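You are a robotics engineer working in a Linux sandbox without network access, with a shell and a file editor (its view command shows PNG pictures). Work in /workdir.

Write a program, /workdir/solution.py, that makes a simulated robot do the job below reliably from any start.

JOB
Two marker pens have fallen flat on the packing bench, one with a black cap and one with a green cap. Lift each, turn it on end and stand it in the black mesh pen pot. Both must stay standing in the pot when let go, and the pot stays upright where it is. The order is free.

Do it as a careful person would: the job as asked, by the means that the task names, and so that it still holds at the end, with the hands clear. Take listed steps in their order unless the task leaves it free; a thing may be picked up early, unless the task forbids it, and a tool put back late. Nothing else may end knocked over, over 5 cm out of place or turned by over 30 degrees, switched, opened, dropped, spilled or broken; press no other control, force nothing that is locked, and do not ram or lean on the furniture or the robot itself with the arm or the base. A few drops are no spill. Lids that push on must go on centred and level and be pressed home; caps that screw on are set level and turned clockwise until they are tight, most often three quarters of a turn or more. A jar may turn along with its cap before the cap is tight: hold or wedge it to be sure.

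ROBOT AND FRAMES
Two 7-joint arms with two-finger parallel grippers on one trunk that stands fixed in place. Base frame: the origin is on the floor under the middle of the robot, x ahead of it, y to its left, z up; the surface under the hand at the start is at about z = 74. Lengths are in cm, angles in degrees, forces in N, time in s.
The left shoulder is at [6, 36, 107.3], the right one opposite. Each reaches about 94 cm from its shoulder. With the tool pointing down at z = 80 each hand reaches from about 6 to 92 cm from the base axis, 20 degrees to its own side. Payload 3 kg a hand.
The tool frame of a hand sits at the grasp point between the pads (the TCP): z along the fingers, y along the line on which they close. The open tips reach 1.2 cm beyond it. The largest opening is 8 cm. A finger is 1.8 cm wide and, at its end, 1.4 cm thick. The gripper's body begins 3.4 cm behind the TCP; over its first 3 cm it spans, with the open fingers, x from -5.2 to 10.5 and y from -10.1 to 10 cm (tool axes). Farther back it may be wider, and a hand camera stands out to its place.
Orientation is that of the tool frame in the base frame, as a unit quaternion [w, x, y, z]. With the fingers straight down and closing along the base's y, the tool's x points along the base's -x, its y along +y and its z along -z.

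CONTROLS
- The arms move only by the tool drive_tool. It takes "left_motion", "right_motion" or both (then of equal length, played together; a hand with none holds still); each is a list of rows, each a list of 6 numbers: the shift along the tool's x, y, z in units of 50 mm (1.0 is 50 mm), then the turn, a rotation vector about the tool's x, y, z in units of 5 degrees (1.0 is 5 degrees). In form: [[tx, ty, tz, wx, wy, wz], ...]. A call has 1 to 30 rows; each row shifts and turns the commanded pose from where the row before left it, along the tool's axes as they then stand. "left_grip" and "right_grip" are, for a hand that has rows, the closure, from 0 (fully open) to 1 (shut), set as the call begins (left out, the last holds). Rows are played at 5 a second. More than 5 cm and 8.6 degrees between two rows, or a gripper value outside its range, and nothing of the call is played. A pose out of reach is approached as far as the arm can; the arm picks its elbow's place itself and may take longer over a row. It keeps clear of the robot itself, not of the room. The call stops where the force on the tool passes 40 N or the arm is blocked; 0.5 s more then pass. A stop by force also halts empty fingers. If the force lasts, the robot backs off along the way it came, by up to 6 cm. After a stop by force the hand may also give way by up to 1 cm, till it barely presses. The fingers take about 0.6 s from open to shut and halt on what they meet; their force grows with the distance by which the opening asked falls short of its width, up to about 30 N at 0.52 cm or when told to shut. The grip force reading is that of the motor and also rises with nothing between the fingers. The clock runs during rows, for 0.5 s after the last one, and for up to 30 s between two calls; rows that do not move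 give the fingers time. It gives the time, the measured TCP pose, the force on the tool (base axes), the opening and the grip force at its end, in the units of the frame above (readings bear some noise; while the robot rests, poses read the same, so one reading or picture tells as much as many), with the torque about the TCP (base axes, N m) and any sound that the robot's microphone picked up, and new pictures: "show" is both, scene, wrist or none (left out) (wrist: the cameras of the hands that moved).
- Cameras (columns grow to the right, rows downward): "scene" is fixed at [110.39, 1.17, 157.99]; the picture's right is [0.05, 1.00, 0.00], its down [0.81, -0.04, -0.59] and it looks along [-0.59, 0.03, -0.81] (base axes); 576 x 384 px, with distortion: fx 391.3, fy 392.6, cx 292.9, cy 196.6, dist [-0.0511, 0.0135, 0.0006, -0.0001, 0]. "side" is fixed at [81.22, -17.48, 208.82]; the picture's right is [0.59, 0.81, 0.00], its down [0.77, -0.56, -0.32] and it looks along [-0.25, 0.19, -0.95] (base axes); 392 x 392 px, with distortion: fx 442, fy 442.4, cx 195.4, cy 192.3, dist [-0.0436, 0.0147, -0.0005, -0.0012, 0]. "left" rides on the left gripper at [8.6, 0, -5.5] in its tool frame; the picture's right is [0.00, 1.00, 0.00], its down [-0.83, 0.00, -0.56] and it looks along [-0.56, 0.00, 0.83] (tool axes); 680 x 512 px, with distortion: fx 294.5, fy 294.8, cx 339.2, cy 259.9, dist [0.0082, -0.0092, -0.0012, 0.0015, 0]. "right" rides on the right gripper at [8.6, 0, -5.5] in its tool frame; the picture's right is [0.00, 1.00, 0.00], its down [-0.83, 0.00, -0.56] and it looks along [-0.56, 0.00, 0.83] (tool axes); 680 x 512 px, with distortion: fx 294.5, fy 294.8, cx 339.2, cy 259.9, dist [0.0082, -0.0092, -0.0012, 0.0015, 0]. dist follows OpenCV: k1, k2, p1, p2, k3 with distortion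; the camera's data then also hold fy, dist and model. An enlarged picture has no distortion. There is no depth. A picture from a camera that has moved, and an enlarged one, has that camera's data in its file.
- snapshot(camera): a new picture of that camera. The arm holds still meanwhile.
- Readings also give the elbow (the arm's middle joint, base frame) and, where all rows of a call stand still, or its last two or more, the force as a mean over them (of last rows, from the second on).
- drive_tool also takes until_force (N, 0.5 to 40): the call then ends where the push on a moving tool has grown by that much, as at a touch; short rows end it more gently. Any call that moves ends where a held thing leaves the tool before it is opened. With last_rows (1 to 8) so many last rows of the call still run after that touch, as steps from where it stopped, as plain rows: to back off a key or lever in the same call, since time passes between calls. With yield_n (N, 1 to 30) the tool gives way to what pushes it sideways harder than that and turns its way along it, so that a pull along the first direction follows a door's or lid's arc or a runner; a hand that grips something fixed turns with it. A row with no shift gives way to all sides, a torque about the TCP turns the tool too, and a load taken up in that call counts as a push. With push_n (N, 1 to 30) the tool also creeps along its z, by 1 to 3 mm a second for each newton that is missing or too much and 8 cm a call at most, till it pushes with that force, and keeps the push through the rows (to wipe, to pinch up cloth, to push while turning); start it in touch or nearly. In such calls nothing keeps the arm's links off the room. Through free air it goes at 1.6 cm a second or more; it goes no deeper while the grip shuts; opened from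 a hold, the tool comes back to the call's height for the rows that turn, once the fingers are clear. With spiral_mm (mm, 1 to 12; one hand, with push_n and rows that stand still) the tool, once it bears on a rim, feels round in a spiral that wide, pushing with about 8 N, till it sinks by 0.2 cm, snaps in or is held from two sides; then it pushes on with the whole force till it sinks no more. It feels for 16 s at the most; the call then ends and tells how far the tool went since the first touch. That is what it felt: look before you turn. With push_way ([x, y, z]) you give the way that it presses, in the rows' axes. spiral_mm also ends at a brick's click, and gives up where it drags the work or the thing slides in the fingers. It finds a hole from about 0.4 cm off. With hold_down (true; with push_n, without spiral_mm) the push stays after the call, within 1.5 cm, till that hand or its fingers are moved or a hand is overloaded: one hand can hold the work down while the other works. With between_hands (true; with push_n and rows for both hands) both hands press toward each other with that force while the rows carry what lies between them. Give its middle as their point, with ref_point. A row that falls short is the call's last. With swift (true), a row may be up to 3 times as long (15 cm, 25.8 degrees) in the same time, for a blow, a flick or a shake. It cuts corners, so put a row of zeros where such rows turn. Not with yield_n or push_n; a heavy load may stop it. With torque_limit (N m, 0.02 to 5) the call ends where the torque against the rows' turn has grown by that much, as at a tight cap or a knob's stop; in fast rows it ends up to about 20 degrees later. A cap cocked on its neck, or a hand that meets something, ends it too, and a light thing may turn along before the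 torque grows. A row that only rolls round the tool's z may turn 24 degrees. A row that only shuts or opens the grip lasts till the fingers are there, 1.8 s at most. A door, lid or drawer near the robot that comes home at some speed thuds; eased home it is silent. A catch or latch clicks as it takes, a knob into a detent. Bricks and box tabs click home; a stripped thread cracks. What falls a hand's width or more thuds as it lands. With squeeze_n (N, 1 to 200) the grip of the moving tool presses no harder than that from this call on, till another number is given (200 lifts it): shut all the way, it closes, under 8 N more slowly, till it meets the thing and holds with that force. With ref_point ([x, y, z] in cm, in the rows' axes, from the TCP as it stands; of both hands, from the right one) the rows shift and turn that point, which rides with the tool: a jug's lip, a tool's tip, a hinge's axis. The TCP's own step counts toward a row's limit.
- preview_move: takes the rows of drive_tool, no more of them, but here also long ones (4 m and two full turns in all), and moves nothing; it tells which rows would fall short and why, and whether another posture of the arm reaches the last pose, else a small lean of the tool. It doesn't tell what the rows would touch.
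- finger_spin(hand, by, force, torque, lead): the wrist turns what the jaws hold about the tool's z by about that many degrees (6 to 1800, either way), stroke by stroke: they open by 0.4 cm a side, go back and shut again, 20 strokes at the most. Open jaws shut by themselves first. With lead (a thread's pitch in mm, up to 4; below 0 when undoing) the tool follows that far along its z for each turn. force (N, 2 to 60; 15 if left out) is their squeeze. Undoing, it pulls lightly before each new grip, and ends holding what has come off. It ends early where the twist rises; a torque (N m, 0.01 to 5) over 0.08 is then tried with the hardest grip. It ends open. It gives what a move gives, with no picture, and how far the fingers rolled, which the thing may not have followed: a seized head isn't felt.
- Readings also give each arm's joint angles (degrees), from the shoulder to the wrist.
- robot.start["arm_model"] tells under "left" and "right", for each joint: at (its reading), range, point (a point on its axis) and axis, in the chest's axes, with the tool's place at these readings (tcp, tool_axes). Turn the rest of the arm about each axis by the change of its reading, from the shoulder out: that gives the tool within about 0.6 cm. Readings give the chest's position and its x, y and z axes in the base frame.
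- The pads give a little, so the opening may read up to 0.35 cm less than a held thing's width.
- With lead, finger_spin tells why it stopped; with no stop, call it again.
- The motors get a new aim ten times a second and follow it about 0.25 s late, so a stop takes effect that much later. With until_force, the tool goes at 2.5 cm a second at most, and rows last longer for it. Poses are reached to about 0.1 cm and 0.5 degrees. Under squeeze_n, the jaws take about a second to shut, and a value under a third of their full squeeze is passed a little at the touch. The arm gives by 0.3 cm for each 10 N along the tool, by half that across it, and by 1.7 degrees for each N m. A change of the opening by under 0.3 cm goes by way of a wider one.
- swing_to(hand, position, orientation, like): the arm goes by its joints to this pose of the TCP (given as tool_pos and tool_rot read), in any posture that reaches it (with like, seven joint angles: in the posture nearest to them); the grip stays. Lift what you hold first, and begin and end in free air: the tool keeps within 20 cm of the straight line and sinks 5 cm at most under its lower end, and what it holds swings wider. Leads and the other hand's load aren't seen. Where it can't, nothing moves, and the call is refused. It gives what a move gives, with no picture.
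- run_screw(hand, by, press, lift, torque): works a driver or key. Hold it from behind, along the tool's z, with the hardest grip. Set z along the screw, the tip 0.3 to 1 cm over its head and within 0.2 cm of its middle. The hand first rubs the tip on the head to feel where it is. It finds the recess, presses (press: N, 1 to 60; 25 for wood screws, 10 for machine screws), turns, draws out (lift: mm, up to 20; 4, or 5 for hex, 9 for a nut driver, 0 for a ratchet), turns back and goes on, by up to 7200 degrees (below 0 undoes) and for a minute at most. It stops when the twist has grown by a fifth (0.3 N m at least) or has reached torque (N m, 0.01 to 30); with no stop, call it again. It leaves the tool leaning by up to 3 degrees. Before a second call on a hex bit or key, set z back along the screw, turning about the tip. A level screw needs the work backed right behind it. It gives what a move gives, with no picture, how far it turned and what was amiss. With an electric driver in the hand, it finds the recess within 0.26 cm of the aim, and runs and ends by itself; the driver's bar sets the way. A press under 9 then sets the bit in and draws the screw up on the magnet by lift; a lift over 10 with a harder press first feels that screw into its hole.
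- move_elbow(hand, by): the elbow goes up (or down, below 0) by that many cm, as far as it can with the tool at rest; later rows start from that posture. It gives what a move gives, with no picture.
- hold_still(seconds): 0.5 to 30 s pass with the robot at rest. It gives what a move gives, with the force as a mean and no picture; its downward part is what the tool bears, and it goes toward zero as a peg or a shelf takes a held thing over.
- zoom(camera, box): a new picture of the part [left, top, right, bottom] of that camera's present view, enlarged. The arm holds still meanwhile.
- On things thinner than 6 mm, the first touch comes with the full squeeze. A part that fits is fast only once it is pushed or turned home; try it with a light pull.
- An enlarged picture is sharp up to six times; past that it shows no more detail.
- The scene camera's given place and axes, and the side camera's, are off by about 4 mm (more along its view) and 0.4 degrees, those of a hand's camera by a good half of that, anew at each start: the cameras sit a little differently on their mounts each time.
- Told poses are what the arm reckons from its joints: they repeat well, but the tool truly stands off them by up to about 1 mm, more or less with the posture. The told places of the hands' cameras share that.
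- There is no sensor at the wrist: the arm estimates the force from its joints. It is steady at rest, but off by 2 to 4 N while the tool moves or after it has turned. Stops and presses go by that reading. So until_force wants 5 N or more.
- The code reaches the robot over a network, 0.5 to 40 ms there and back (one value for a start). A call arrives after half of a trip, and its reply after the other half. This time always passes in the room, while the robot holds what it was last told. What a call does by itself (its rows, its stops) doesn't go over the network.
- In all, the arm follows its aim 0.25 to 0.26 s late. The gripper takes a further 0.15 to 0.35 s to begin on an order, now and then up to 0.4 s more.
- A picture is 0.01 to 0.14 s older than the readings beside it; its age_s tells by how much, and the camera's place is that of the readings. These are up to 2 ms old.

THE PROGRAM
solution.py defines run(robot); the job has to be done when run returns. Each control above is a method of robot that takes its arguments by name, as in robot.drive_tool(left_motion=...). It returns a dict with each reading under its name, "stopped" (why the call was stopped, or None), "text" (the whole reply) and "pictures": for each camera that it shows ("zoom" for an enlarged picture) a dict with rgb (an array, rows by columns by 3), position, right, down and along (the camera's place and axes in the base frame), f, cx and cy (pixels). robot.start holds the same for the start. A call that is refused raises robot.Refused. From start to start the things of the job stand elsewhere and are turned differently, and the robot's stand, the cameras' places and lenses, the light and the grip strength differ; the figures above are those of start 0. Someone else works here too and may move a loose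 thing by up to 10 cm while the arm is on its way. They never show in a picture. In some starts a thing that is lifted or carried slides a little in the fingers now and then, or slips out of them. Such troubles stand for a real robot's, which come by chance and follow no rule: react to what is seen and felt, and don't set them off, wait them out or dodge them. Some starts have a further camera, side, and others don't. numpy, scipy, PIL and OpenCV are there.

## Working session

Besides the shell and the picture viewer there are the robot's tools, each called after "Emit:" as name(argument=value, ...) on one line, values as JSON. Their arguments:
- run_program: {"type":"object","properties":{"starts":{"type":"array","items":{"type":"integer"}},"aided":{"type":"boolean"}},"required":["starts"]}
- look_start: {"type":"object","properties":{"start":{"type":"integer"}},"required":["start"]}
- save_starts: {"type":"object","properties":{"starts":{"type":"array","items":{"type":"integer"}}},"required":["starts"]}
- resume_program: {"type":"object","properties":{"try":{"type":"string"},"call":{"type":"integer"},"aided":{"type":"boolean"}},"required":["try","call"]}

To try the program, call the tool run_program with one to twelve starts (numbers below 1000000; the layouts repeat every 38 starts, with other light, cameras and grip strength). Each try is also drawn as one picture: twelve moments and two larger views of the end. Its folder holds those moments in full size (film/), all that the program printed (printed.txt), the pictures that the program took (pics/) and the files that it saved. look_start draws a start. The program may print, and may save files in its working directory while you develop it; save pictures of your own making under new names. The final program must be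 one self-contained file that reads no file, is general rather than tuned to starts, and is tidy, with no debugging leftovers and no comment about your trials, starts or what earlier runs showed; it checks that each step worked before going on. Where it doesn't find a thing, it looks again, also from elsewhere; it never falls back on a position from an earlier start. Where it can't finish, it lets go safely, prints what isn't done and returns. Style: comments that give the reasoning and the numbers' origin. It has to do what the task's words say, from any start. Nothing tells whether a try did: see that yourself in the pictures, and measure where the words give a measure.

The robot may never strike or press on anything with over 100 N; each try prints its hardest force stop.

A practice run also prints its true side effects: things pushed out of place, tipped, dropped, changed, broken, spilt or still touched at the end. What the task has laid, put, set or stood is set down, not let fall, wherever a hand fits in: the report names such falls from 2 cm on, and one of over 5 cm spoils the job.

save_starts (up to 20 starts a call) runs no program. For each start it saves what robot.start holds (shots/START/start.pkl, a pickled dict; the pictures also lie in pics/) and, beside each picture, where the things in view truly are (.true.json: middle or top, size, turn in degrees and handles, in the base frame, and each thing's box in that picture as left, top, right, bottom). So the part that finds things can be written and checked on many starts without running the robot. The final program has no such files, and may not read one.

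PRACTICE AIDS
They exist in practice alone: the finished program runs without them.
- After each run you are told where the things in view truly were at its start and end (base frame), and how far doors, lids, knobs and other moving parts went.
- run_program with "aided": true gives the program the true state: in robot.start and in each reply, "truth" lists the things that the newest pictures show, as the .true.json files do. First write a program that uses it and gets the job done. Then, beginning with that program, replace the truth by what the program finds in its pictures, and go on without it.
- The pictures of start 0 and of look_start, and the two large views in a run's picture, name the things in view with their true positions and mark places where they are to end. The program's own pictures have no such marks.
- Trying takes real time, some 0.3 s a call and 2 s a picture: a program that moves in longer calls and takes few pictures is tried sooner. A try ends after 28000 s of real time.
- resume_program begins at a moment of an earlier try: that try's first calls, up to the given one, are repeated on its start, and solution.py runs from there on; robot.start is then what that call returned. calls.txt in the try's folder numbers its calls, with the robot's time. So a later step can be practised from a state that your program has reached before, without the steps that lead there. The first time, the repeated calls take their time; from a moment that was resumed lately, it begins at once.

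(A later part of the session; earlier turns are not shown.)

```bash
cd /workdir && sed -n 900,1412p solution.py
```

```text
def pose_in_pot(arm, held, pot, site, pot_is_empty):
    """The best pose for setting the held pen on the pot's floor, or None."""
    foot = max(held.ends(), key=norm)
    down = foot - held.middle
    upright = np.degrees(np.arctan2(down[0], down[2]))      # the pitch that stands the pen on end
    spots = grid(np.linspace(-2.4, 2.4, 13), np.linspace(-2.4, 2.4, 13), [0.3, 1.2])      # ahead, aside, over the floor
    spots = spots[norm(spots[:, :2]) < 2.5]
    # A pen tips when it leans by over atan(CAP_R / PEN_HALF), 7.6 degrees. The
    # first is to rest against the far rim, which leaves the near half to the second.
    best_ahead, best_lean = (0.5, 10) if pot_is_empty else (-2, 4)
    shaft, tips = held.shaft(), np.concatenate(fingers(LET_GO_GAP))
    poses, costs = [], []
    for turn, lean in product((0, 25, -25, 50, -50), (-2, 4, 10)):
        yaw = arm.outward(pot) + turn
        angles = np.array([0, 0, 0, yaw, upright - lean, 0])
        feet = np.r_[pot, POT_FLOOR] + spots @ [heading(yaw), heading(yaw + 90), UP]
        guesses = angles + np.c_[feet - axes_of(angles) @ foot, 0 * feet]
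        # The fingers come down on the rim from above, where heights are known far better than places.
        room = np.minimum(site.room(shaft, guesses) - CAP_R, 3 * site.room(tips[tips[:, 2] > 0], guesses) - 0.3)
        cost = crowding(np.minimum(room, 0.7)) + 0.2 * norm(spots - [best_ahead, 0, 0]) + spots[:, 2]
        poses.append(guesses[cost.argmin()])
        costs.append(cost.min() + abs(turn) / 100 + abs(lean - best_lean) / 30)
    poses = np.array(poses)
    costs += crowding(site.room(HAND, poses)) + arm.strain(poses) + arm.strain(at_height(poses, SWING_Z + 2))
    return poses[costs.argmin()] if np.isfinite(costs.min()) else None


def pose_in_mouth(goal, held, site):
    """The pose on the way down to a goal in the pot at which the pen's foot passes the rim with the most room."""
    shifts = grid(np.linspace(-1.2, 1.2, 7), np.linspace(-1.2, 1.2, 7), [0], [0], [0], [0])
    poses = shifted(goal, (POT_RIM - POT_FLOOR - 1.5) * UP) + shifts
    return poses[np.argmax(site.room(held.shaft(), poses) - 0.2 * norm(shifts))]


def resting_places(arms, pot, site):
    """Ways to lay a pen in front of the robot, where both arms reach, each with
    the cost of taking it on to the pot with one of the given arms."""
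    x, y, yaw = grid(RELAY[0] + np.arange(-4, 5, 4), RELAY[1] + np.arange(-12, 13, 6), np.arange(0, 360, 30)).T
    middle, way = np.c_[x, y, 0 * x + BENCH + CAP_R], heading(yaw)
    cost = np.full(len(x), np.inf)
    for end in (1, -1):
        poses = grip_poses(middle, end * way, END_GRIP, END_TILT)
        # A pen may roll as it is let go, so it wants a wide berth.
        berth = Pen(middle[0], way[0]).in_tool(poses[0]).skin(2.5)[::5]
        crowd = crowding(site.room(np.r_[HAND, berth], poses))
        for arm in arms:
            wound = arm.wound(poses)
            cost = np.minimum(cost, crowd + 2 * arm.strain(wound) + np.abs(wound[:, 3] - arm.outward(pot)) / 200)
    return middle, way, cost


def pose_in_open(arm, grip, held, site, goal):
    """Where to take a pen before it is lifted high: just off the bench, and a
    little away from its edges and from obstacles, in case the pen drops."""
    lifted = shifted(grip, 3 * UP)
    ways = heading(np.arange(0, 360, 30))
    poses = shifted(lifted, np.r_[[np.zeros(3)], 4 * ways, 8 * ways])
    bulk = np.concatenate([HAND, *fingers(2 * CAP_R), held.skin()])
    room = np.min([site.room(bulk, lifted + share * (poses - lifted)) for share in (0.25, 0.5, 0.75, 1)], 0)
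    middles = placed(held.middle[None], poses)[:, 0]
    cost = crowding(room) + arm.strain(poses) + site.peril(middles) + norm(poses[:, :2] - goal[:2]) / 50
    return poses[cost.argmin()]


# How to move a pen: with which arm, the pose and opening for the grip, the pen in tool axes
# once gripped, the pose from which to rise, and the pose in which to let go, in the pot or not.
Plan = namedtuple("Plan", "arm grip gap held lifted goal into_pot")


def grip_options():
    """Ways to grip a pen: towards which end, how far along, with what tilt and
    skew, and the least opening for that. With a skew the jaws come down aslant
    and turn the pen as they shut: a way to one that lies alongside something or far off."""
    options = grid([1, -1], [END_GRIP, 5.2, 5.8, 2.4, 0, -2.4, -4.3, -5.8], [END_TILT, 33, 16, 0, -16],
                   [0, 22, -22, 42, -42, 58, -58])
    _, along, tilt, skew = options.T
    width = 2 * (CAP_R + TIP_HALF_WIDTH * np.abs(np.sin(np.radians(skew)))) / np.cos(np.radians(skew))
    # Both jaws must meet the pen short of its end, and the palm's block must keep off it.
    sound = (np.abs(along) + width / 2 < PEN_HALF) & ((along > 2) | (tilt < END_TILT))
    return *options[sound].T, width[sound] + 1.0


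def plan_move(arms, pen, pot, sites, pot_is_empty, failed_grips):
    """The best way to take a pen to the pot, or else to a better place; None if there is none."""
    site, pot_site, relay_site = sites
    end, along, tilt, skew, gap = grip_options()
    square = grip_poses(pen.middle, end[:, None] * pen.axis, along, tilt)
    poses = square + skew[:, None] * [0, 0, 0, 1, 0, 0]
    finger_room = np.array([site.room(np.concatenate(fingers(g)), pose) for g, pose in zip(gap, poses)])
    turned_room = np.array([site.room(pen.in_tool(a).shaft(), b) - CAP_R for a, b in zip(square, poses)])
    room = np.min([finger_room, site.room(HAND, poses), np.where(skew == 0, AMPLE_ROOM, turned_room)], 0)
    room[placed(HAND, poses)[..., 2].min(1) < pen.ends()[0][2] - 0.3] = 0       # it would meet what the pen lies on
    awkward = crowding(room) + np.abs(skew) / 12

    choices = []
    for arm in arms:
        wound = arm.wound(poses)
        cost = awkward + np.maximum(arm.strain(wound), arm.strain(at_height(wound, SWING_Z)))
        for failed_arm, failed in failed_grips:
            cost += 2.5 * (failed_arm is arm) * (norm((wound - failed) / [3, 3, 3, 30, 30, 30]) < 1)
        # Only a tilted grip near an end can go straight to the pot; a detour costs a second pick.
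        direct = np.abs(wound[:, 3] - arm.outward(pot)) / 200 + (along - END_GRIP) / 2 + (END_TILT - tilt) / 20
        direct[(along < END_GRIP) | (tilt < 30)] = np.inf
        relay = 3 + np.abs(along) / 10 + np.abs(tilt) / 100
        for into_pot, total in ((True, cost + direct), (False, cost + relay)):
            choices += [(total[i], i, arm, wound[i], into_pot) for i in np.flatnonzero(np.isfinite(total))]

    @cache
    def pot_goal(arm, along, tilt):
        sample = Pen(np.zeros(3), heading(0.0))
        held = sample.in_tool(grip_poses(sample.middle, sample.axis[None], along, tilt)[0])
        return pose_in_pot(arm, held, pot, pot_site, pot_is_empty)

    @cache
    def rests():
        return resting_places([arm for arm in arms if pot_goal(arm, END_GRIP, END_TILT) is not None], pot, relay_site)

    def rest_goal(arm, along, tilt, grip):
        middle, way, cost = rests()
        goals = arm.wound(grip_poses(middle, way, along, tilt))
        cost = cost + crowding(relay_site.room(HAND, goals)) + arm.strain(goals)
        cost += np.abs(goals[:, 3] - grip[3]) / 200 + norm(goals[:, :3] - grip[:3]) / 120
        return goals[cost.argmin()] if np.isfinite(cost.min()) else None

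    for _, i, arm, grip, into_pot in sorted(choices, key=lambda choice: choice[0])[:60]:
        goal = pot_goal(arm, along[i], tilt[i]) if into_pot else rest_goal(arm, along[i], tilt[i], grip)
        if goal is None:
            continue
        held = pen.in_tool(square[i])
        lifted = pose_in_open(arm, grip, held, site, goal)
        if np.isfinite(arm.strain(np.array(carry_path(lifted, goal, held, pot)))).all():
            # The jaws take half of the room that is left beside them.
            opening = min(gap[i] + min(finger_room[i], AMPLE_ROOM), Arm.MAX_GAP)
            return Plan(arm, grip, opening, held, lifted, goal, into_pot)
    return None


def carry_path(start, goal, held, pot):
    """Poses that carry a pen from one pose to above another: low, so that a
    dropped pen stays near, but over the bench's things, and by the pot high
    enough for the pen to hang clear of one that stands there."""
    steps = np.array([start, *Arm.between(start, goal, cm=4.0)])
    bulk = np.concatenate([HAND, *fingers(2 * CAP_R), held.skin()])
    hang = steps[:, 2] - placed(bulk, steps)[..., 2].min(1)
    length = max(norm(end) for end in held.ends())
    outside = np.maximum(norm(steps[:, :2] - pot) - POT_R - length, 0)
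    over_pot = POT_FLOOR + 2 * PEN_HALF + 1.5 + length - 0.8 * outside
    steps[:, 2] = np.max([steps[:, 2], BENCH + 10 + hang, over_pot], 0)
    return list(steps)


def pressing_poses(pen):
    """Poses, turned and leaning all ways, with the shut fingertips on top of a flat pen's middle, and their costs."""
    angles = grid([0], [0], [0], bearing(pen.axis) + np.arange(0, 360, 15), [-END_TILT, -30, -15, 0, 25], [-22, 0, 22])
    soles = [tips[tips[:, 2] < tips[:, 2].min() + 0.1] for tips in placed(np.concatenate(fingers(0.0)), angles)]
    # A corner of a fingertip soon slips off the round pen; an edge across it does not.
    slippery = np.array([np.ptp(sole @ np.cross(UP, pen.axis)) < 1 for sole in soles])
    return shifted(angles, pen.middle + CAP_R * UP - [sole.mean(0) for sole in soles]), 3.0 * slippery


def plan_slide(arms, pen, site):
    """The best way to slide a flat pen lengthwise towards the open, under the shut
    fingertips: the arm, its first pose and its last; None if there is none.
    Unlike a grip, this leaves the hand free to turn and lean away from obstacles."""
    shifts, here = np.outer(np.arange(-12, 13) * 1.5, pen.axis), 12
    on_middle, slippery = pressing_poses(pen)
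    poses = np.concatenate([shifted(on_middle, shift) for shift in shifts])
    bulk, shafts = np.concatenate([HAND, *fingers(0.0)]), pen.shaft() + shifts[:, None]
    peril, berth = [site.peril(shaft).mean() for shaft in shafts], site.tree.query(shafts)[0].min(1)
    choices = []
    for arm in arms:
        wound = arm.wound(poses)
        cost = arm.strain(wound)
        for i in np.flatnonzero(np.isfinite(cost)):
            cost[i] += crowding(site.room(bulk, wound[i]))
        wound, cost = wound.reshape(len(shifts), -1, 6), cost.reshape(len(shifts), -1) + slippery
        # From anywhere on the pen, by up to 12 cm either way, but not into anything.
        for first, steps in product(range(here - 4, here + 5), range(-8, 9)):
            passed = np.arange(min(steps, 0), max(steps, 0) + 1)
            free = berth[here + passed].min() > min(berth[here] - 0.15, CAP_R + 0.25)
            gain = peril[here] - peril[here + steps]
            total = cost[first + passed].max(0) - 4 * gain
            if free and gain > 0.15 and np.isfinite(total.min()):
                choices.append((total.min(), arm, *wound[[first, first + steps], total.argmin()]))
    return min(choices, key=lambda choice: choice[0])[1:] if choices else None


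# ------------------------------------------------------------------- the job

FEEL_CM = 0.35          # rows this short stop within 0.4 cm of a touch
MOVED = 1.2             # three times what the errors of a hand's camera and of the arm add up to
MAX_STEPS = 80          # a smooth job takes 7, and each setback 2 more
MAX_IMPASSES = 5        # for each pen; leaves room for a few slides and fresh looks

# The hand's places in a survey as (turn round the place, ahead, aside). The near
# ones are for stereo; the wide ones part the pens in the pot from each other.
NEAR_VIEWS = [(0, -6, 0), (0, 2, -8), (0, 2, 8), (0, 0, 0)]
WIDE_VIEWS = [(60, -5, 0), (-60, -5, 0)]


class Job:
    def __init__(self, robot):
        self.robot = robot
        self.arms = [Arm(robot, "left"), Arm(robot, "right")]
        self.fixed_cameras = [name for name in robot.start["pictures"] if name not in ("left", "right")]
        self.pot = None                     # the pot's centre, while it is known
        self.pens = {}                      # the pens by colour, as last surveyed
        self.well_seen = {}                 # whether that was in the middle of the pictures
        self.edges = np.empty((0, 3))       # raised edges of everything else
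        self.surveyed = []                  # the middles of all surveys
        self.failed_grips = []
        views = [View(robot.start["pictures"][name]) for name in self.fixed_cameras]
        views += [arm.view(robot.start) for arm in self.arms]
        # Where to look first for each thing.
        self.leads = {thing: self.spot(views, thing)[:1] for thing in ("pot", *COLOURS)}

    # Looking

    @staticmethod
    def spot(views, thing):
        """Places anywhere in reach that are worth a close look for the pot or a pen."""
        places = grid(np.arange(32, 106, 0.6), np.arange(-80, 80, 0.6))
        if thing == "pot":
            return search_pot(views, places, 2)
        pattern = partial(pen_pattern, thing)
        pens = search_pen(views, pattern, *pens_at(views, at_height(places, BENCH + CAP_R), LEVEL), 3)
        fits = sorted((fit_pen(views, pattern, pen, [0.6, 0.6, 0, 4, 0]) for pen in pens), key=lambda fit: -fit[1])
        return [pen.middle[:2] for pen, score in fits[:2] if score > SURE_EXPECTED]

    def overviews(self):
        """Sets of pictures from the fixed cameras and from a hand held high, each time elsewhere."""
        for y in (15, -15, 50, -50):
            arm = self.take_arm(np.array([50, y]))
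            arm.swing(np.array([50, y, BENCH + 34, 0, 0, 0]))
            yield [arm.look()] + [View(self.robot.snapshot(camera=name)["pictures"][name])
                                  for name in self.fixed_cameras]

    def take_arm(self, place):
        """The arm nearer to a place, with the other one parked."""
        arm, other = sorted(self.arms, key=lambda arm: arm.span(place))
        other.park()
        return arm

    def visits(self, place):
        """How often a place has been surveyed."""
        return sum(norm(place - earlier) < CENTRED for earlier in self.surveyed)

    def views_round(self, place, stations):
        """Pictures of a place from a hand's camera."""
        arm = self.take_arm(place)
        back = arm.span(place) - np.clip(arm.span(place) - 4, 38, 70)   # short of the place, within easy reach
        side = (0, 15, -15)[self.visits(place) % 3]                     # each visit from somewhat elsewhere
        limit = np.interp(arm.span(place), [70, 88], [75, 42])          # the arm cannot go far round a distant place
        views = []
        for turn, ahead, aside in stations:
            yaw = arm.outward(place) + np.clip(turn + side, -limit, limit)
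            position = np.r_[place, BENCH + 27] + (ahead - back) * heading(yaw) + aside * heading(yaw + 90)
            # The place is to show 24 degrees off the tool's axis, well clear of the fingers.
            pose = np.r_[position, yaw, np.degrees(np.arctan2(back + 8.6, 33)) - 24, 0]
            if not views:
                arm.swing(pose)
                arm.set_gap(Arm.MAX_GAP)
            else:
                arm.drive(arm.rows([pose]) + 2 * Arm.STILL)
            views.append(arm.look())
        return views

    def standing(self):
        return [colour for colour, pen in self.pens.items() if stands_in(pen, self.pot)]

    def forget_pot(self):
        for colour in self.standing():
            del self.pens[colour]
        self.pot = None

    def survey(self, place, wanted=None):
        """Look closely round a place, and bring what is known of it up to date."""
        at_pot = wanted == "pot" or (self.pot is not None and norm(self.pot - place) < CENTRED)
        views = self.views_round(place, WIDE_VIEWS + NEAR_VIEWS if at_pot else NEAR_VIEWS)
        self.note_pot(views, place, at_pot)
        for colour in COLOURS:
            if colour not in self.standing():
                self.note_pen(views, place, colour, anyhow=colour == wanted)
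        self.note_edges(views[-len(NEAR_VIEWS):], place)
        self.surveyed.append(place)

    def note_pot(self, views, place, at_pot):
        """A survey of the pot itself judges it and its pens afresh; any other only notices if it has moved."""
        if at_pot:
            self.forget_pot()
        ticks = np.arange(-14, 14, 0.5)
        for rough in search_pot(views, grid(ticks, ticks) + place, 1):
            centre, score = fit_pot(views, rough, 0.5)
            if score > SURE_POT:
                self.leads["pot"] = [centre]
                if at_pot and norm(centre - place) < CENTRED:
                    self.pot = centre
                elif self.pot is not None and norm(centre - self.pot) > MOVED:
                    self.forget_pot()

    def note_pen(self, views, place, colour, anyhow):
        """What is known of a pen off the middle of the pictures stands, unless it is seen elsewhere."""
        earlier = self.pens.pop(colour, None)
        pen = see_pen(views, colour, place, self.pot, self.pens.values(), anyhow)
        unmoved = pen and earlier and norm(pen.shaft() - earlier.shaft()).max() < MOVED
        if earlier and norm(earlier.middle[:2] - place) > CENTRED and (unmoved or not pen):
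            self.pens[colour] = earlier
        elif pen:
            self.pens[colour] = pen
            self.well_seen[colour] = norm(pen.middle[:2] - place) < CENTRED
            self.leads[colour] = [pen.middle[:2]]

    def note_edges(self, views, place):
        known = [pen.skin(0.7) for pen in self.pens.values()] + ([] if self.pot is None else [pot_skin(self.pot, 1.2)])
        edges = edge_points(views, place, known)
        # Stereo places the soft edge of a shadow only to within 2 cm, so lower edges do not count.
        self.edges = np.r_[self.edges[norm(self.edges[:, :2] - place) > 14], edges[edges[:, 2] > BENCH + 2.1]]

    def find(self, thing):
        """Survey the pot or a pen: where it was last seen, else at the pot, else wherever other pictures suggest."""
        looked_at = []
        for place in chain(self.leads[thing], self.leads["pot"],
                           (place for views in self.overviews() for place in self.spot(views, thing))):
            if sum(norm(place - earlier) < 4 for earlier in looked_at) > 1:
                continue
            looked_at.append(place)
            for _ in range(3):
                self.leads[thing] = []
                self.survey(place, thing)
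                if not self.leads[thing]:
                    break
                if norm(self.leads[thing][0] - place) < CENTRED:
                    return
                place = self.leads[thing][0]
        raise Impasse(f"the {thing if thing == 'pot' else 'pen'} is nowhere to be seen")

    def site(self, place, colour, ground=BENCH):
        """What is in the way of moving a pen round a place; nothing is that is lower than the ground there."""
        others = [pen.skin() for other, pen in self.pens.items() if other != colour]
        wall = [at_height(pot_skin(self.pot, margin), POT_RIM) for margin in (0, POT_R - POT_INNER_R)]
        return Site(place, self.edges[self.edges[:, 2] > ground + 1], wall + others)

    # Handling

    def go_over(self, arm, pose):
        """Take a hand high over a pose, with the other one parked."""
        for other in self.arms:
            if other is not arm:
                other.park()
        arm.swing(at_height(pose, SWING_Z))

    @staticmethod
    def approach(arm, pose, gap, colour, surveyed, site):
        """Come down to a pose at a pen in stages, looking at each whether the pen is still there."""
        along = (pose[:3] - surveyed.middle) @ surveyed.axis

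        def corrected(target):
            view = arm.look()
            if view.tones(surveyed.skin())[2].mean() < 0.8 or site.hides(surveyed, view.position):
                return target                           # too little of it can be seen from here to tell
            pen, score = fit_pen([view], partial(pen_pattern, colour), surveyed, [0.4, 0.4, 0, 3, 0], (6.0, 2.0))
            if score < SURE_EXPECTED or norm(pen.at([-5, 5]) - surveyed.at([-5, 5])).max() > MOVED:
                raise Setback("the pen is no longer where it was")
            turn = wrap(bearing(pen.axis) - bearing(surveyed.axis)) * (abs(pen.axis[2]) < 0.5)
            return pose + np.r_[pen.at(along) - surveyed.at(along), turn, 0, 0]

        target = pose
        arm.move(shifted(pose, 7 * UP), gap=gap)        # still over the bench's other things
        for height in (2.5, 0.0):                       # just over the pen, then at it
            target = corrected(target)
            arm.move(at_height(target, arm.pose[2]), shifted(target, height * UP), cm=FEEL_CM, within=0.45,
                     until_force=TOUCH_N)
        corrected(target)

    def pick_up(self, plan, colour, pen, site):
        arm = plan.arm
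        self.approach(arm, plan.grip, plan.gap, colour, pen, site)
        arm.set_gap(0.0)
        if not arm.holds or arm.gap > 2.6:      # thicker than a pen with its clip
            arm.set_gap(plan.gap)
            raise Setback("the fingers missed the pen")

    def slide(self, colour, site, arm, first, last):
        """Press lightly on a pen and draw it along; the next survey tells how far it came."""
        pen = self.pens.pop(colour)
        self.go_over(arm, first)
        self.approach(arm, shifted(first, 0.5 * UP), 0.0, colour, pen, site)
        pressed = shifted(arm.pose, -UP)        # 0.5 cm too deep, which the give of arm and pads turns into some 8 N
        arm.drive(arm.rows([pressed, pressed, pressed + last - first], cm=FEEL_CM), until_force=2.5 * TOUCH_N)
        self.leads[colour] = [pen.middle[:2] + (arm.pose - pressed)[:2]]

    def carry(self, plan, goal):
        """Take the held pen to above a pose."""
        arm, path = plan.arm, [plan.arm.pose]
        if arm.pose[2] < plan.lifted[2]:
            path = [at_height(arm.pose, plan.lifted[2])]
            path += Arm.between(path[0], plan.lifted, cm=2.7)       # gently, while it is near other things
        arm.move(*path, *carry_path(path[-1], goal, plan.held, self.leads["pot"][0]), within=1.5)
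        if not arm.holds:
            raise Setback("the pen slipped out")

    def lay_down(self, plan, goal):
        self.carry(plan, goal)
        plan.arm.set_down(goal)

    @staticmethod
    def look_pose(plan, site):
        """Short of the pot and to its safer side, where the hand's camera sees it whole beside the pen."""
        places = plan.goal[:3] + 10 * heading(plan.goal[3] + np.array([135, -135]))
        cost = site.peril(places) + norm(places - plan.lifted[:3]) / 25
        return np.r_[places[cost.argmin()], plan.goal[3], 33, 0]

    def stand_up(self, plan, colour, site):
        """Turn the held pen on end and set it on the pot's floor."""
        arm = plan.arm
        self.carry(plan, self.look_pose(plan, site))
        view = arm.look()
        held, score = fit_held_pen(view, arm.pose, colour, plan.held)
        if score < SURE_EXPECTED:
            raise Setback("the pen is not to be seen in the fingers")
        pot, score = fit_pot([view], self.pot, 0.5, (5.0, 1.5))
        if score < SURE_POT or norm(pot - self.pot) > MOVED:
            self.forget_pot()
            raise Setback("the pot is no longer where it was")
        goal = pose_in_pot(arm, held, self.pot, site, not self.standing())
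        if goal is None:
            raise Setback("the pen has slid too far in the fingers")
        entry, goal = shifted(np.array([pose_in_mouth(goal, held, site), goal]), np.r_[pot - self.pot, 0])
        above = at_height(entry, goal[2] + 2 * PEN_HALF + 1)        # clear of the other pen's top
        arm.move(*np.linspace(above, entry, 4), *np.linspace(entry, goal, 5)[1:3])
        # A pen can slide by 3.5 cm before its end leaves the pads, so the last 4 cm go by feel.
        arm.set_down(goal)
        arm.drive(arm.rows([shifted(arm.pose, 4 * UP - 3 * heading(goal[3]))], cm=1.5))

    def recover(self, plan):
        """After a setback: put the pen back if it is still held."""
        arm = plan.arm
        arm.drive(4 * Arm.STILL)        # time for the fingers to shut if they are empty
        if arm.holds:
            with suppress(Setback):
                self.lay_down(plan, plan.grip)
        if arm.holds:
            arm.set_down(at_height(arm.pose, plan.grip[2]))

    def move_pen(self, colour):
        """One go at getting a pen into the pot, or nearer to that."""
        pen = self.pens[colour]
        sites = [self.site(pen.middle[:2], colour, pen.ends()[0][2] - CAP_R), self.site(self.pot, colour),
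                 self.site(RELAY, colour)]
        plan = plan_move(self.arms, pen, self.pot, sites, not self.standing(), self.failed_grips)
        if plan is None:
            if abs(pen.axis[2]) < 0.05 and (stroke := plan_slide(self.arms, pen, sites[0])):
                with suppress(Setback):
                    self.slide(colour, sites[0], *stroke)
            raise Impasse("no hand can get at it or take it to the pot")
        if not plan.into_pot and not self.visits(RELAY):
            return self.survey(RELAY)
        arm = plan.arm
        self.go_over(arm, plan.grip)
        self.failed_grips.append((arm, plan.grip))      # until it has worked
        if not arm.can_follow([plan.grip, *carry_path(plan.lifted, plan.goal, plan.held, self.pot)[::3], plan.goal]):
            raise Setback("the arm cannot follow the way")
        del self.pens[colour]
        try:
            self.pick_up(plan, colour, pen, sites[0])
            self.failed_grips.pop()
            if plan.into_pot:
                self.stand_up(plan, colour, sites[1])
            else:
                self.lay_down(plan, plan.goal)
        except Setback:
            self.recover(plan)
            self.leads[colour] = [plan.held.in_base(arm.pose).middle[:2]]
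            raise
        self.leads[colour] = [self.pot if plan.into_pot else plan.held.in_base(plan.goal).middle[:2]]

    def do(self):
        """Work until both pens are seen standing in the pot; returns what kept any from it."""
        impasses = {colour: [] for colour in COLOURS}
        for _ in range(MAX_STEPS):
            to_do = [colour for colour in COLOURS
                     if colour not in self.standing() and len(impasses[colour]) < MAX_IMPASSES]
            if not to_do:
                break
            # A pen that is out of the question for now may be easier once the other is gone.
            # Else a lost pen comes first, lest it stand in the pot unseen when the other goes in.
            colour = min(to_do, key=lambda colour: (len(impasses[colour]), colour in self.pens))
            try:
                if self.pot is None:
                    self.find("pot")
                elif colour not in self.pens or not self.well_seen[colour]:
                    self.find(colour)
                else:
                    self.move_pen(colour)
            except Impasse as impasse:
                impasses[colour].append(str(impasse))
                self.pens.pop(colour, None)
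            except Setback as setback:
                print(f"Starting again on the {colour} pen: {setback}")
        return {colour: (impasses[colour] or ["too many goes failed"])[-1]
                for colour in COLOURS if colour not in self.standing()}


def run(robot):
    job = Job(robot)
    undone = job.do()
    for arm in job.arms:
        arm.park()
    for colour, reason in undone.items():
        print(f"Not done: the {colour} pen does not stand in the pot; {reason}.")
    if not undone:
        print("Both pens stand in the pot.")
```

Emit:
run_program(starts=[41,48,49,55], aided=false)

```text
start 41: the program ran to its end; ended at 141 s after 91 calls; force stops 0; side effects: none; picture: runs/022_start41/film.png
truly, at the start (base frame, cm): marker pen middle [72.3, -17.8, 74.9], turned -82.0 degrees; pot of pens top [82.1, -30.1, 74.4], turned 165.0 degrees; marker pen middle [54.8, -43.2, 74.9], turned -135.0 degrees; small box lid middle [75.9, 34.7, 79.5], turned to -0.0 degrees (shut 0.0, open 125.0); small box middle [78.0, 34.6, 77.5], turned -92.0 degrees; tare button middle [70.5, -62.0, 77.7], slid to -0.0 (shut 0.0, open 0.3); pen pot middle [82.1, -30.1, 78.9], turned 165.0 degrees
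truly, at the end (base frame, cm): marker pen middle [80.0, -30.0, 81.1], turned 0.0 degrees; pot of pens top [82.1, -30.1, 74.4], turned 165.0 degrees; marker pen middle [84.0, -29.7, 81.1], turned 10.0 degrees; tare button middle [70.5, -62.0, 77.7], slid to -0.0 (shut 0.0, open 0.3)
truly, parts that move: small box lid turns from 0 (shut) to 125 (open) degrees: -0 at the start, -0 to -0 on the way, -0 at the end; tare button slides from 0 (shut) to 3 (open) mm: -0 at the start, -0 to -0 on the way, -0 at the end
Both pens stand in the pot.

start 48: the program ran to its end; ended at 144 s after 92 calls; force stops 0; side effects: none; picture: runs/022_start48/film.png
truly, at the start (base frame, cm): marker pen middle [74.6, -10.8, 74.9], turned 172.0 degrees; pot of pens top [80.7, -29.7, 74.4], turned 90.0 degrees; marker pen middle [53.0, -34.7, 74.9], turned -80.0 degrees; pen pot middle [80.7, -29.7, 78.9], turned 90.0 degrees; small box lid middle [80.9, 34.7, 79.5], turned to -0.0 degrees (shut 0.0, open 125.0)
truly, at the end (base frame, cm): marker pen middle [78.7, -30.1, 81.1], turned 9.0 degrees; pot of pens top [80.7, -29.7, 74.4], turned 90.0 degrees; marker pen middle [82.8, -29.9, 81.1], turned 1.0 degrees
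truly, parts that move: small box lid turns from 0 (shut) to 125 (open) degrees: -0 at the start, -0 to -0 on the way, -0 at the end; tare button slides from 0 (shut) to 3 (open) mm: -0 at the start, -0 to -0 on the way, -0 at the end
Both pens stand in the pot.

start 49: the program ran to its end; ended at 257 s after 169 calls; force stops 0; side effects: none; picture: runs/022_start49/film.png
truly, at the start (base frame, cm): marker pen middle [69.1, -4.2, 74.9], turned 124.0 degrees; pot of pens top [61.8, -19.6, 74.4], turned -168.0 degrees; marker pen middle [54.3, -61.4, 74.9], turned 113.0 degrees; pen pot middle [61.8, -19.6, 78.9], turned -168.0 degrees; tare button middle [65.5, -62.0, 77.7], slid to -0.0 (shut 0.0, open 0.3)
truly, at the end (base frame, cm): marker pen middle [61.0, -17.4, 81.1], turned -30.0 degrees; pot of pens top [61.7, -19.6, 74.4], turned -168.0 degrees; marker pen middle [61.1, -20.4, 80.7], turned -159.0 degrees; tare button middle [65.5, -62.0, 77.7], slid to -0.0 (shut 0.0, open 0.3); relay box middle [69.0, 54.2, 76.0], turned -82.0 degrees; small box lid middle [70.9, 35.8, 79.5], turned to -0.0 degrees (shut 0.0, open 125.0); sensor box middle [67.5, 67.2, 75.5], turned -96.0 degrees; pen pot middle [61.7, -19.6, 78.9], turned -168.0 degrees; small box middle [73.0, 35.7, 77.5], turned -92.0 degrees
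truly, parts that move: tare button slides from 0 (shut) to 3 (open) mm: -0 at the start, -0 to -0 on the way, -0 at the end; small box lid turns from 0 (shut) to 125 (open) degrees: -0 at the start, -0 to -0 on the way, -0 at the end
Starting again on the green pen: the pen is no longer where it was
Starting again on the green pen: stopped in row 20 (right hand): the held thing left the tool
Starting again on the black pen: stopped in row 9 (right hand): the held thing left the tool
Both pens stand in the pot.

start 55: the program ran to its end; ended at 152 s after 96 calls; force stops 0; side effects: none; picture: runs/022_start55/film.png
truly, at the start (base frame, cm): marker pen middle [74.1, 17.6, 74.9], turned -169.0 degrees; pot of pens top [70.2, -26.2, 74.4], turned -94.0 degrees; marker pen middle [54.2, -42.9, 74.9], turned -158.0 degrees; pen pot middle [70.2, -26.2, 78.9], turned -94.0 degrees; tare button middle [65.5, -62.0, 77.7], slid to -0.0 (shut 0.0, open 0.3); parcel scale middle [81.7, -54.5, 77.0], turned -90.0 degrees
truly, at the end (base frame, cm): marker pen middle [70.3, -27.6, 80.8], turned -41.0 degrees; pot of pens top [70.2, -26.2, 74.4], turned -94.0 degrees; marker pen middle [72.1, -25.9, 81.1], turned 17.0 degrees; tare button middle [65.5, -62.0, 77.7], slid to -0.0 (shut 0.0, open 0.3); small box lid middle [70.9, 52.6, 79.5], turned to -0.0 degrees (shut 0.0, open 125.0); small box middle [73.1, 52.5, 77.5], turned -92.0 degrees
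truly, parts that move: tare button slides from 0 (shut) to 3 (open) mm: -0 at the start, -0 to -0 on the way, -0 at the end; small box lid turns from 0 (shut) to 125 (open) degrees: -0 at the start, -0 to -0 on the way, -0 at the end
Both pens stand in the pot.
```

View /workdir/runs/022_start49/film.png

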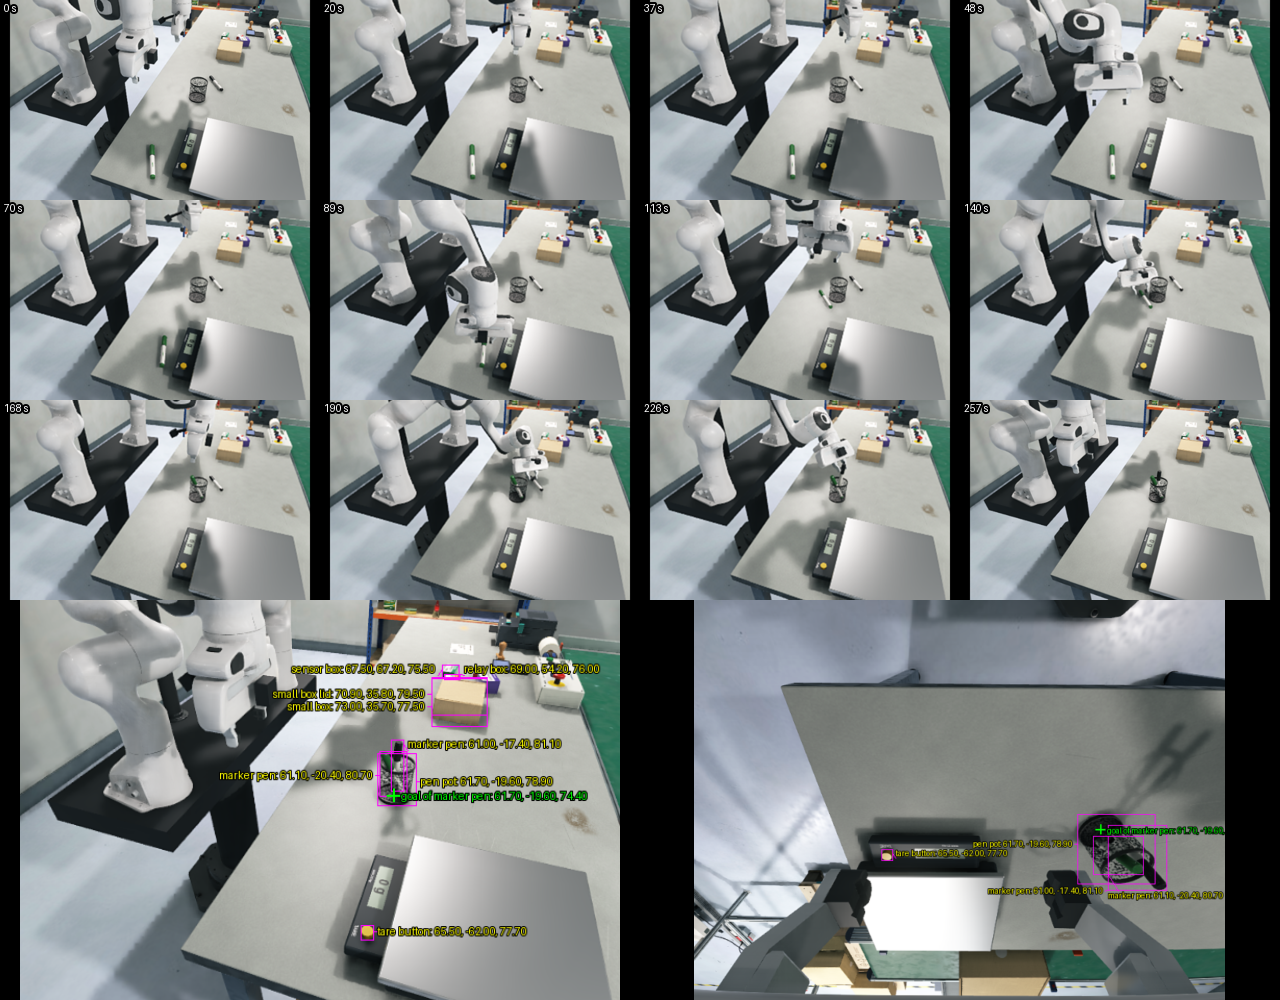

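Emit:
run_program(starts=[20,21,22,23,24,25,26,27,28,29,30,31], aided=false)

```text
start 20: the program ran to its end; ended at 202 s after 135 calls; force stops 0; side effects: none; picture: runs/023_start20/film.png
truly, at the start (base frame, cm): marker pen middle [55.3, 4.2, 74.9], turned -116.0 degrees; pot of pens top [72.7, 20.6, 74.4], turned -50.0 degrees; marker pen middle [81.6, -9.4, 74.9], turned 176.0 degrees; pen pot middle [72.7, 20.6, 78.9], turned -50.0 degrees; small box lid middle [80.9, 57.6, 79.5], turned to -0.0 degrees (shut 0.0, open 125.0); tare button middle [75.5, -57.0, 77.7], slid to -0.0 (shut 0.0, open 0.3); small box middle [83.1, 57.5, 77.5], turned -92.0 degrees
truly, at the end (base frame, cm): marker pen middle [70.5, 19.5, 81.1], turned -21.0 degrees; pot of pens top [72.7, 20.6, 74.4], turned -50.0 degrees; marker pen middle [74.4, 21.7, 81.1], turned 42.0 degrees
truly, parts that move: small box lid turns from 0 (shut) to 125 (open) degrees: -0 at the start, -0 to -0 on the way, -0 at the end; tare button slides from 0 (shut) to 3 (open) mm: -0 at the start, -0 to -0 on the way, -0 at the end
Starting again on the black pen: stopped in row 8 (left hand): the held thing left the tool
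Starting again on the black pen: stopped in row 9 (left hand): the held thing left the tool
Both pens stand in the pot.

start 21: the program ran to its end; ended at 222 s after 145 calls; force stops 0; side effects: none; picture: runs/023_start21/film.png
truly, at the start (base frame, cm): marker pen middle [86.3, 30.7, 74.9], turned 19.0 degrees; pot of pens top [89.7, -10.4, 74.4], turned -22.0 degrees; marker pen middle [66.6, -1.0, 74.9], turned 123.0 degrees; tare button middle [75.5, -52.0, 77.7], slid to -0.0 (shut 0.0, open 0.3); pen pot middle [89.7, -10.4, 78.9], turned -22.0 degrees
truly, at the end (base frame, cm): marker pen middle [87.7, -11.3, 81.1], turned 22.0 degrees; pot of pens top [89.7, -10.4, 74.4], turned -22.0 degrees; marker pen middle [91.7, -9.8, 81.1], turned -163.0 degrees; tare button middle [75.5, -52.0, 77.7], slid to -0.0 (shut 0.0, open 0.3)
truly, parts that move: tare button slides from 0 (shut) to 3 (open) mm: -0 at the start, -0 to -0 on the way, -0 at the end; small box lid turns from 0 (shut) to 125 (open) degrees: -0 at the start, -0 to -0 on the way, -0 at the end; emergency stop slides from 0 (shut) to 8 (open) mm: 0 at the start, 0 to 0 on the way, 0 at the end
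Starting again on the green pen: the pen is no longer where it was
Both pens stand in the pot.

start 22: the program ran to its end; ended at 223 s after 140 calls; force stops 0; side effects: none; picture: runs/023_start22/film.png
truly, at the start (base frame, cm): marker pen middle [85.5, 17.4, 74.9], turned 101.0 degrees; pot of pens top [89.6, -15.1, 74.4], turned -175.0 degrees; marker pen middle [70.4, 6.0, 74.9], turned -83.0 degrees; relay box middle [74.0, 76.0, 76.0], turned -82.0 degrees; sensor box middle [72.5, 89.0, 75.5], turned -96.0 degrees; small box lid middle [75.9, 57.6, 79.5], turned to -0.0 degrees (shut 0.0, open 125.0); small box middle [78.1, 57.5, 77.5], turned -92.0 degrees
truly, at the end (base frame, cm): marker pen middle [87.6, -15.9, 81.1], turned 18.0 degrees; pot of pens top [89.6, -15.1, 74.4], turned -175.0 degrees; marker pen middle [91.6, -14.6, 81.1], turned 15.0 degrees; tare button middle [70.5, -57.0, 77.7], slid to -0.0 (shut 0.0, open 0.3); small box lid middle [75.9, 57.6, 79.5], turned to -0.0 degrees (shut 0.0, open 125.0)
truly, parts that move: small box lid turns from 0 (shut) to 125 (open) degrees: -0 at the start, -0 to -0 on the way, -0 at the end; tare button slides from 0 (shut) to 3 (open) mm: -0 at the start, -0 to -0 on the way, -0 at the end
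Starting again on the green pen: stopped in row 9 (right hand): the held thing left the tool
Both pens stand in the pot.

start 23: the program ran to its end; ended at 181 s after 116 calls; force stops 0; side effects: none; picture: runs/023_start23/film.png
truly, at the start (base frame, cm): marker pen middle [67.7, 25.5, 74.9], turned 39.0 degrees; pot of pens top [68.5, -2.1, 74.4], turned -47.0 degrees; marker pen middle [49.8, -38.4, 74.9], turned -137.0 degrees; pen pot middle [68.5, -2.1, 78.9], turned -47.0 degrees; small box lid middle [75.9, 44.3, 79.5], turned to -0.0 degrees (shut 0.0, open 125.0); small box middle [78.1, 44.2, 77.5], turned -92.0 degrees; tare button middle [70.5, -52.0, 77.7], slid to -0.0 (shut 0.0, open 0.3)
truly, at the end (base frame, cm): marker pen middle [66.6, -1.6, 81.1], turned -12.0 degrees; pot of pens top [68.5, -2.1, 74.4], turned -47.0 degrees; marker pen middle [70.3, -1.0, 81.1], turned -152.0 degrees; tare button middle [70.5, -52.0, 77.7], slid to -0.0 (shut 0.0, open 0.3); small box lid middle [75.9, 44.3, 79.5], turned to -0.0 degrees (shut 0.0, open 125.0)
truly, parts that move: small box lid turns from 0 (shut) to 125 (open) degrees: -0 at the start, -0 to -0 on the way, -0 at the end; tare button slides from 0 (shut) to 3 (open) mm: -0 at the start, -0 to -0 on the way, -0 at the end
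Starting again on the green pen: stopped in row 27 (right hand): the held thing left the tool
Both pens stand in the pot.

start 24: the program ran to its end; ended at 195 s after 127 calls; force stops 0; side effects: none; picture: runs/023_start24/film.png
truly, at the start (base frame, cm): marker pen middle [64.8, 36.5, 74.9], turned 16.0 degrees; pot of pens top [80.4, 2.4, 74.4], turned 122.0 degrees; marker pen middle [91.1, -20.2, 74.9], turned 42.0 degrees; pen pot middle [80.4, 2.4, 78.9], turned 122.0 degrees
truly, at the end (base frame, cm): marker pen middle [82.1, 1.5, 81.1], turned -20.0 degrees; pot of pens top [80.4, 2.4, 74.4], turned 122.0 degrees; marker pen middle [96.2, -25.3, 74.8], turned 37.0 degrees
truly, parts that move: small box lid turns from 0 (shut) to 125 (open) degrees: -0 at the start, -0 to -0 on the way, -0 at the end; tare button slides from 0 (shut) to 3 (open) mm: -0 at the start, -0 to -0 on the way, -0 at the end
Starting again on the green pen: the pen is no longer where it was
Not done: the green pen does not stand in the pot; no hand can get at it or take it to the pot.

start 25: the program ran to its end; ended at 211 s after 144 calls; force stops 0; side effects: none; picture: runs/023_start25/film.png
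truly, at the start (base frame, cm): marker pen middle [60.7, 32.2, 74.9], turned 126.0 degrees; pot of pens top [80.1, 6.4, 74.4], turned -115.0 degrees; marker pen middle [78.2, -9.6, 74.9], turned 171.0 degrees; pen pot middle [80.1, 6.4, 78.9], turned -115.0 degrees
truly, at the end (base frame, cm): marker pen middle [78.1, 7.3, 81.1], turned -26.0 degrees; pot of pens top [80.1, 6.4, 74.4], turned -115.0 degrees; marker pen middle [81.9, 7.4, 81.1], turned 33.0 degrees
truly, parts that move: small box lid turns from 0 (shut) to 125 (open) degrees: -0 at the start, -0 to -0 on the way, -0 at the end; tare button slides from 0 (shut) to 3 (open) mm: -0 at the start, -0 to -0 on the way, -0 at the end
Starting again on the green pen: stopped in row 17 (right hand): the held thing left the tool
Starting again on the green pen: stopped in row 7 (right hand): the held thing left the tool
Both pens stand in the pot.

start 26: the program ran to its end; ended at 156 s after 97 calls; force stops 0; side effects: none; picture: runs/023_start26/film.png
truly, at the start (base frame, cm): marker pen middle [47.1, 5.0, 74.9], turned -90.0 degrees; pot of pens top [84.2, 11.5, 74.4], turned -82.0 degrees; marker pen middle [89.2, -25.1, 74.9], turned 5.0 degrees; pen pot middle [84.2, 11.5, 78.9], turned -82.0 degrees
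truly, at the end (base frame, cm): marker pen middle [82.5, 10.5, 81.1], turned 26.0 degrees; pot of pens top [84.2, 11.5, 74.4], turned -82.0 degrees; marker pen middle [84.4, 11.7, 81.1], turned 27.0 degrees; small box lid middle [75.9, 52.6, 79.5], turned to -0.0 degrees (shut 0.0, open 125.0)
truly, parts that move: tare button slides from 0 (shut) to 3 (open) mm: -0 at the start, -0 to -0 on the way, -0 at the end; small box lid turns from 0 (shut) to 125 (open) degrees: -0 at the start, -0 to -0 on the way, -0 at the end
Both pens stand in the pot.

start 27: the program ran to its end; ended at 226 s after 141 calls; force stops 0; side effects: none; picture: runs/023_start27/film.png
truly, at the start (base frame, cm): marker pen middle [94.5, 22.6, 74.9], turned -5.0 degrees; pot of pens top [86.9, -20.3, 74.4], turned 115.0 degrees; marker pen middle [49.3, -32.0, 74.9], turned 78.0 degrees; tare button middle [75.5, -57.0, 77.7], slid to -0.0 (shut 0.0, open 0.3); pen pot middle [86.9, -20.3, 78.9], turned 115.0 degrees
truly, at the end (base frame, cm): marker pen middle [85.0, -21.3, 81.1], turned 15.0 degrees; pot of pens top [86.9, -20.3, 74.4], turned 115.0 degrees; marker pen middle [88.8, -20.2, 81.1], turned 10.0 degrees
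truly, parts that move: tare button slides from 0 (shut) to 3 (open) mm: -0 at the start, -0 to -0 on the way, -0 at the end; small box lid turns from 0 (shut) to 125 (open) degrees: -0 at the start, -0 to -0 on the way, -0 at the end; emergency stop slides from 0 (shut) to 8 (open) mm: 0 at the start, 0 to 0 on the way, 0 at the end
Starting again on the green pen: the pen is no longer where it was
Both pens stand in the pot.

start 28: the program ran to its end; ended at 257 s after 180 calls; force stops 0; side effects: none; picture: runs/023_start28/film.png
truly, at the start (base frame, cm): marker pen middle [41.5, 5.3, 74.9], turned 0.0 degrees; pot of pens top [76.8, -10.7, 74.4], turned -5.0 degrees; marker pen middle [46.9, -33.2, 74.9], turned -34.0 degrees; tare button middle [65.5, -62.0, 77.7], slid to -0.0 (shut 0.0, open 0.3); small box lid middle [70.9, 32.9, 79.5], turned to -0.0 degrees (shut 0.0, open 125.0); pen pot middle [76.8, -10.7, 78.9], turned -5.0 degrees; small box middle [73.0, 32.8, 77.5], turned -92.0 degrees; parcel scale middle [81.8, -54.5, 77.0], turned -90.0 degrees
truly, at the end (base frame, cm): marker pen middle [74.7, -11.2, 81.1], turned 24.0 degrees; pot of pens top [76.8, -10.7, 74.4], turned -5.0 degrees; marker pen middle [78.6, -11.9, 81.1], turned 149.0 degrees; tare button middle [65.5, -62.0, 77.7], slid to -0.0 (shut 0.0, open 0.3); relay box middle [69.0, 51.3, 76.0], turned -82.0 degrees; small box lid middle [70.9, 32.9, 79.5], turned to -0.0 degrees (shut 0.0, open 125.0); sensor box middle [67.5, 64.3, 75.5], turned -96.0 degrees
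truly, parts that move: tare button slides from 0 (shut) to 3 (open) mm: -0 at the start, -0 to -0 on the way, -0 at the end; small box lid turns from 0 (shut) to 125 (open) degrees: -0 at the start, -0 to -0 on the way, -0 at the end
Starting again on the green pen: stopped in row 11 (right hand): the held thing left the tool
Starting again on the green pen: stopped in row 8 (right hand): the held thing left the tool
Starting again on the green pen: stopped in row 7 (right hand): the held thing left the tool
Starting again on the green pen: stopped in row 7 (right hand): the held thing left the tool
Both pens stand in the pot.

start 29: the program ran to its end; ended at 211 s after 141 calls; force stops 0; side effects: none; picture: runs/023_start29/film.png
truly, at the start (base frame, cm): marker pen middle [62.5, 36.6, 74.9], turned -27.0 degrees; pot of pens top [78.3, 22.0, 74.4], turned -63.0 degrees; marker pen middle [87.1, -28.5, 74.9], turned -179.0 degrees; pen pot middle [78.3, 22.0, 78.9], turned -63.0 degrees; tare button middle [70.5, -57.0, 77.7], slid to -0.0 (shut 0.0, open 0.3)
truly, at the end (base frame, cm): marker pen middle [80.2, 21.5, 81.1], turned -6.0 degrees; pot of pens top [78.3, 22.0, 74.4], turned -63.0 degrees; marker pen middle [76.1, 21.4, 81.1], turned -93.0 degrees; tare button middle [70.5, -57.0, 77.7], slid to -0.0 (shut 0.0, open 0.3); small box lid middle [75.9, 57.6, 79.5], turned to -0.0 degrees (shut 0.0, open 125.0)
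truly, parts that move: tare button slides from 0 (shut) to 3 (open) mm: -0 at the start, -0 to -0 on the way, -0 at the end; small box lid turns from 0 (shut) to 125 (open) degrees: -0 at the start, -0 to -0 on the way, -0 at the end
Starting again on the green pen: stopped in row 16 (right hand): the held thing left the tool
Both pens stand in the pot.

start 30: the program ran to its end; ended at 170 s after 102 calls; force stops 0; side effects: none; picture: runs/023_start30/film.png
truly, at the start (base frame, cm): marker pen middle [85.0, 23.1, 74.9], turned 38.0 degrees; pot of pens top [75.7, -2.1, 74.4], turned 83.0 degrees; marker pen middle [88.4, -3.6, 74.9], turned -12.0 degrees; pen pot middle [75.7, -2.1, 78.9], turned 83.0 degrees
truly, at the end (base frame, cm): marker pen middle [77.6, -2.9, 81.1], turned 150.0 degrees; pot of pens top [75.7, -2.1, 74.4], turned 83.0 degrees; marker pen middle [88.4, -3.6, 74.9], turned -12.0 degrees
truly, parts that move: small box lid turns from 0 (shut) to 125 (open) degrees: -0 at the start, -0 to -0 on the way, -0 at the end; tare button slides from 0 (shut) to 3 (open) mm: -0 at the start, -0 to -0 on the way, -0 at the end
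Not done: the green pen does not stand in the pot; no hand can get at it or take it to the pot.

start 31: the program ran to its end; ended at 297 s after 182 calls; force stops 0; side effects: none; picture: runs/023_start31/film.png
truly, at the start (base frame, cm): marker pen middle [78.4, 31.1, 74.9], turned 155.0 degrees; pot of pens top [78.7, -8.3, 74.4], turned -84.0 degrees; marker pen middle [75.4, -26.1, 74.9], turned 10.0 degrees; relay box middle [74.0, 76.0, 76.0], turned -82.0 degrees; small box lid middle [75.9, 57.6, 79.5], turned to -0.0 degrees (shut 0.0, open 125.0); sensor box middle [72.5, 89.0, 75.5], turned -96.0 degrees; pen pot middle [78.7, -8.3, 78.9], turned -84.0 degrees; small box middle [78.1, 57.5, 77.5], turned -92.0 degrees; tare button middle [70.5, -57.0, 77.7], slid to -0.0 (shut 0.0, open 0.3)
truly, at the end (base frame, cm): marker pen middle [80.3, -9.4, 81.1], turned -30.0 degrees; pot of pens top [78.7, -8.3, 74.4], turned -84.0 degrees; marker pen middle [77.4, -6.7, 81.1], turned -35.0 degrees; tare button middle [70.5, -57.0, 77.7], slid to -0.0 (shut 0.0, open 0.3); small box lid middle [75.9, 57.6, 79.5], turned to -0.0 degrees (shut 0.0, open 125.0)
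truly, parts that move: small box lid turns from 0 (shut) to 125 (open) degrees: -0 at the start, -0 to -0 on the way, -0 at the end; tare button slides from 0 (shut) to 3 (open) mm: -0 at the start, -0 to -0 on the way, -0 at the end; emergency stop slides from 0 (shut) to 8 (open) mm: 0 at the start, 0 to 0 on the way, 0 at the end
Starting again on the green pen: the pen is no longer where it was
Starting again on the green pen: stopped in row 9 (right hand): the held thing left the tool
Both pens stand in the pot.
```

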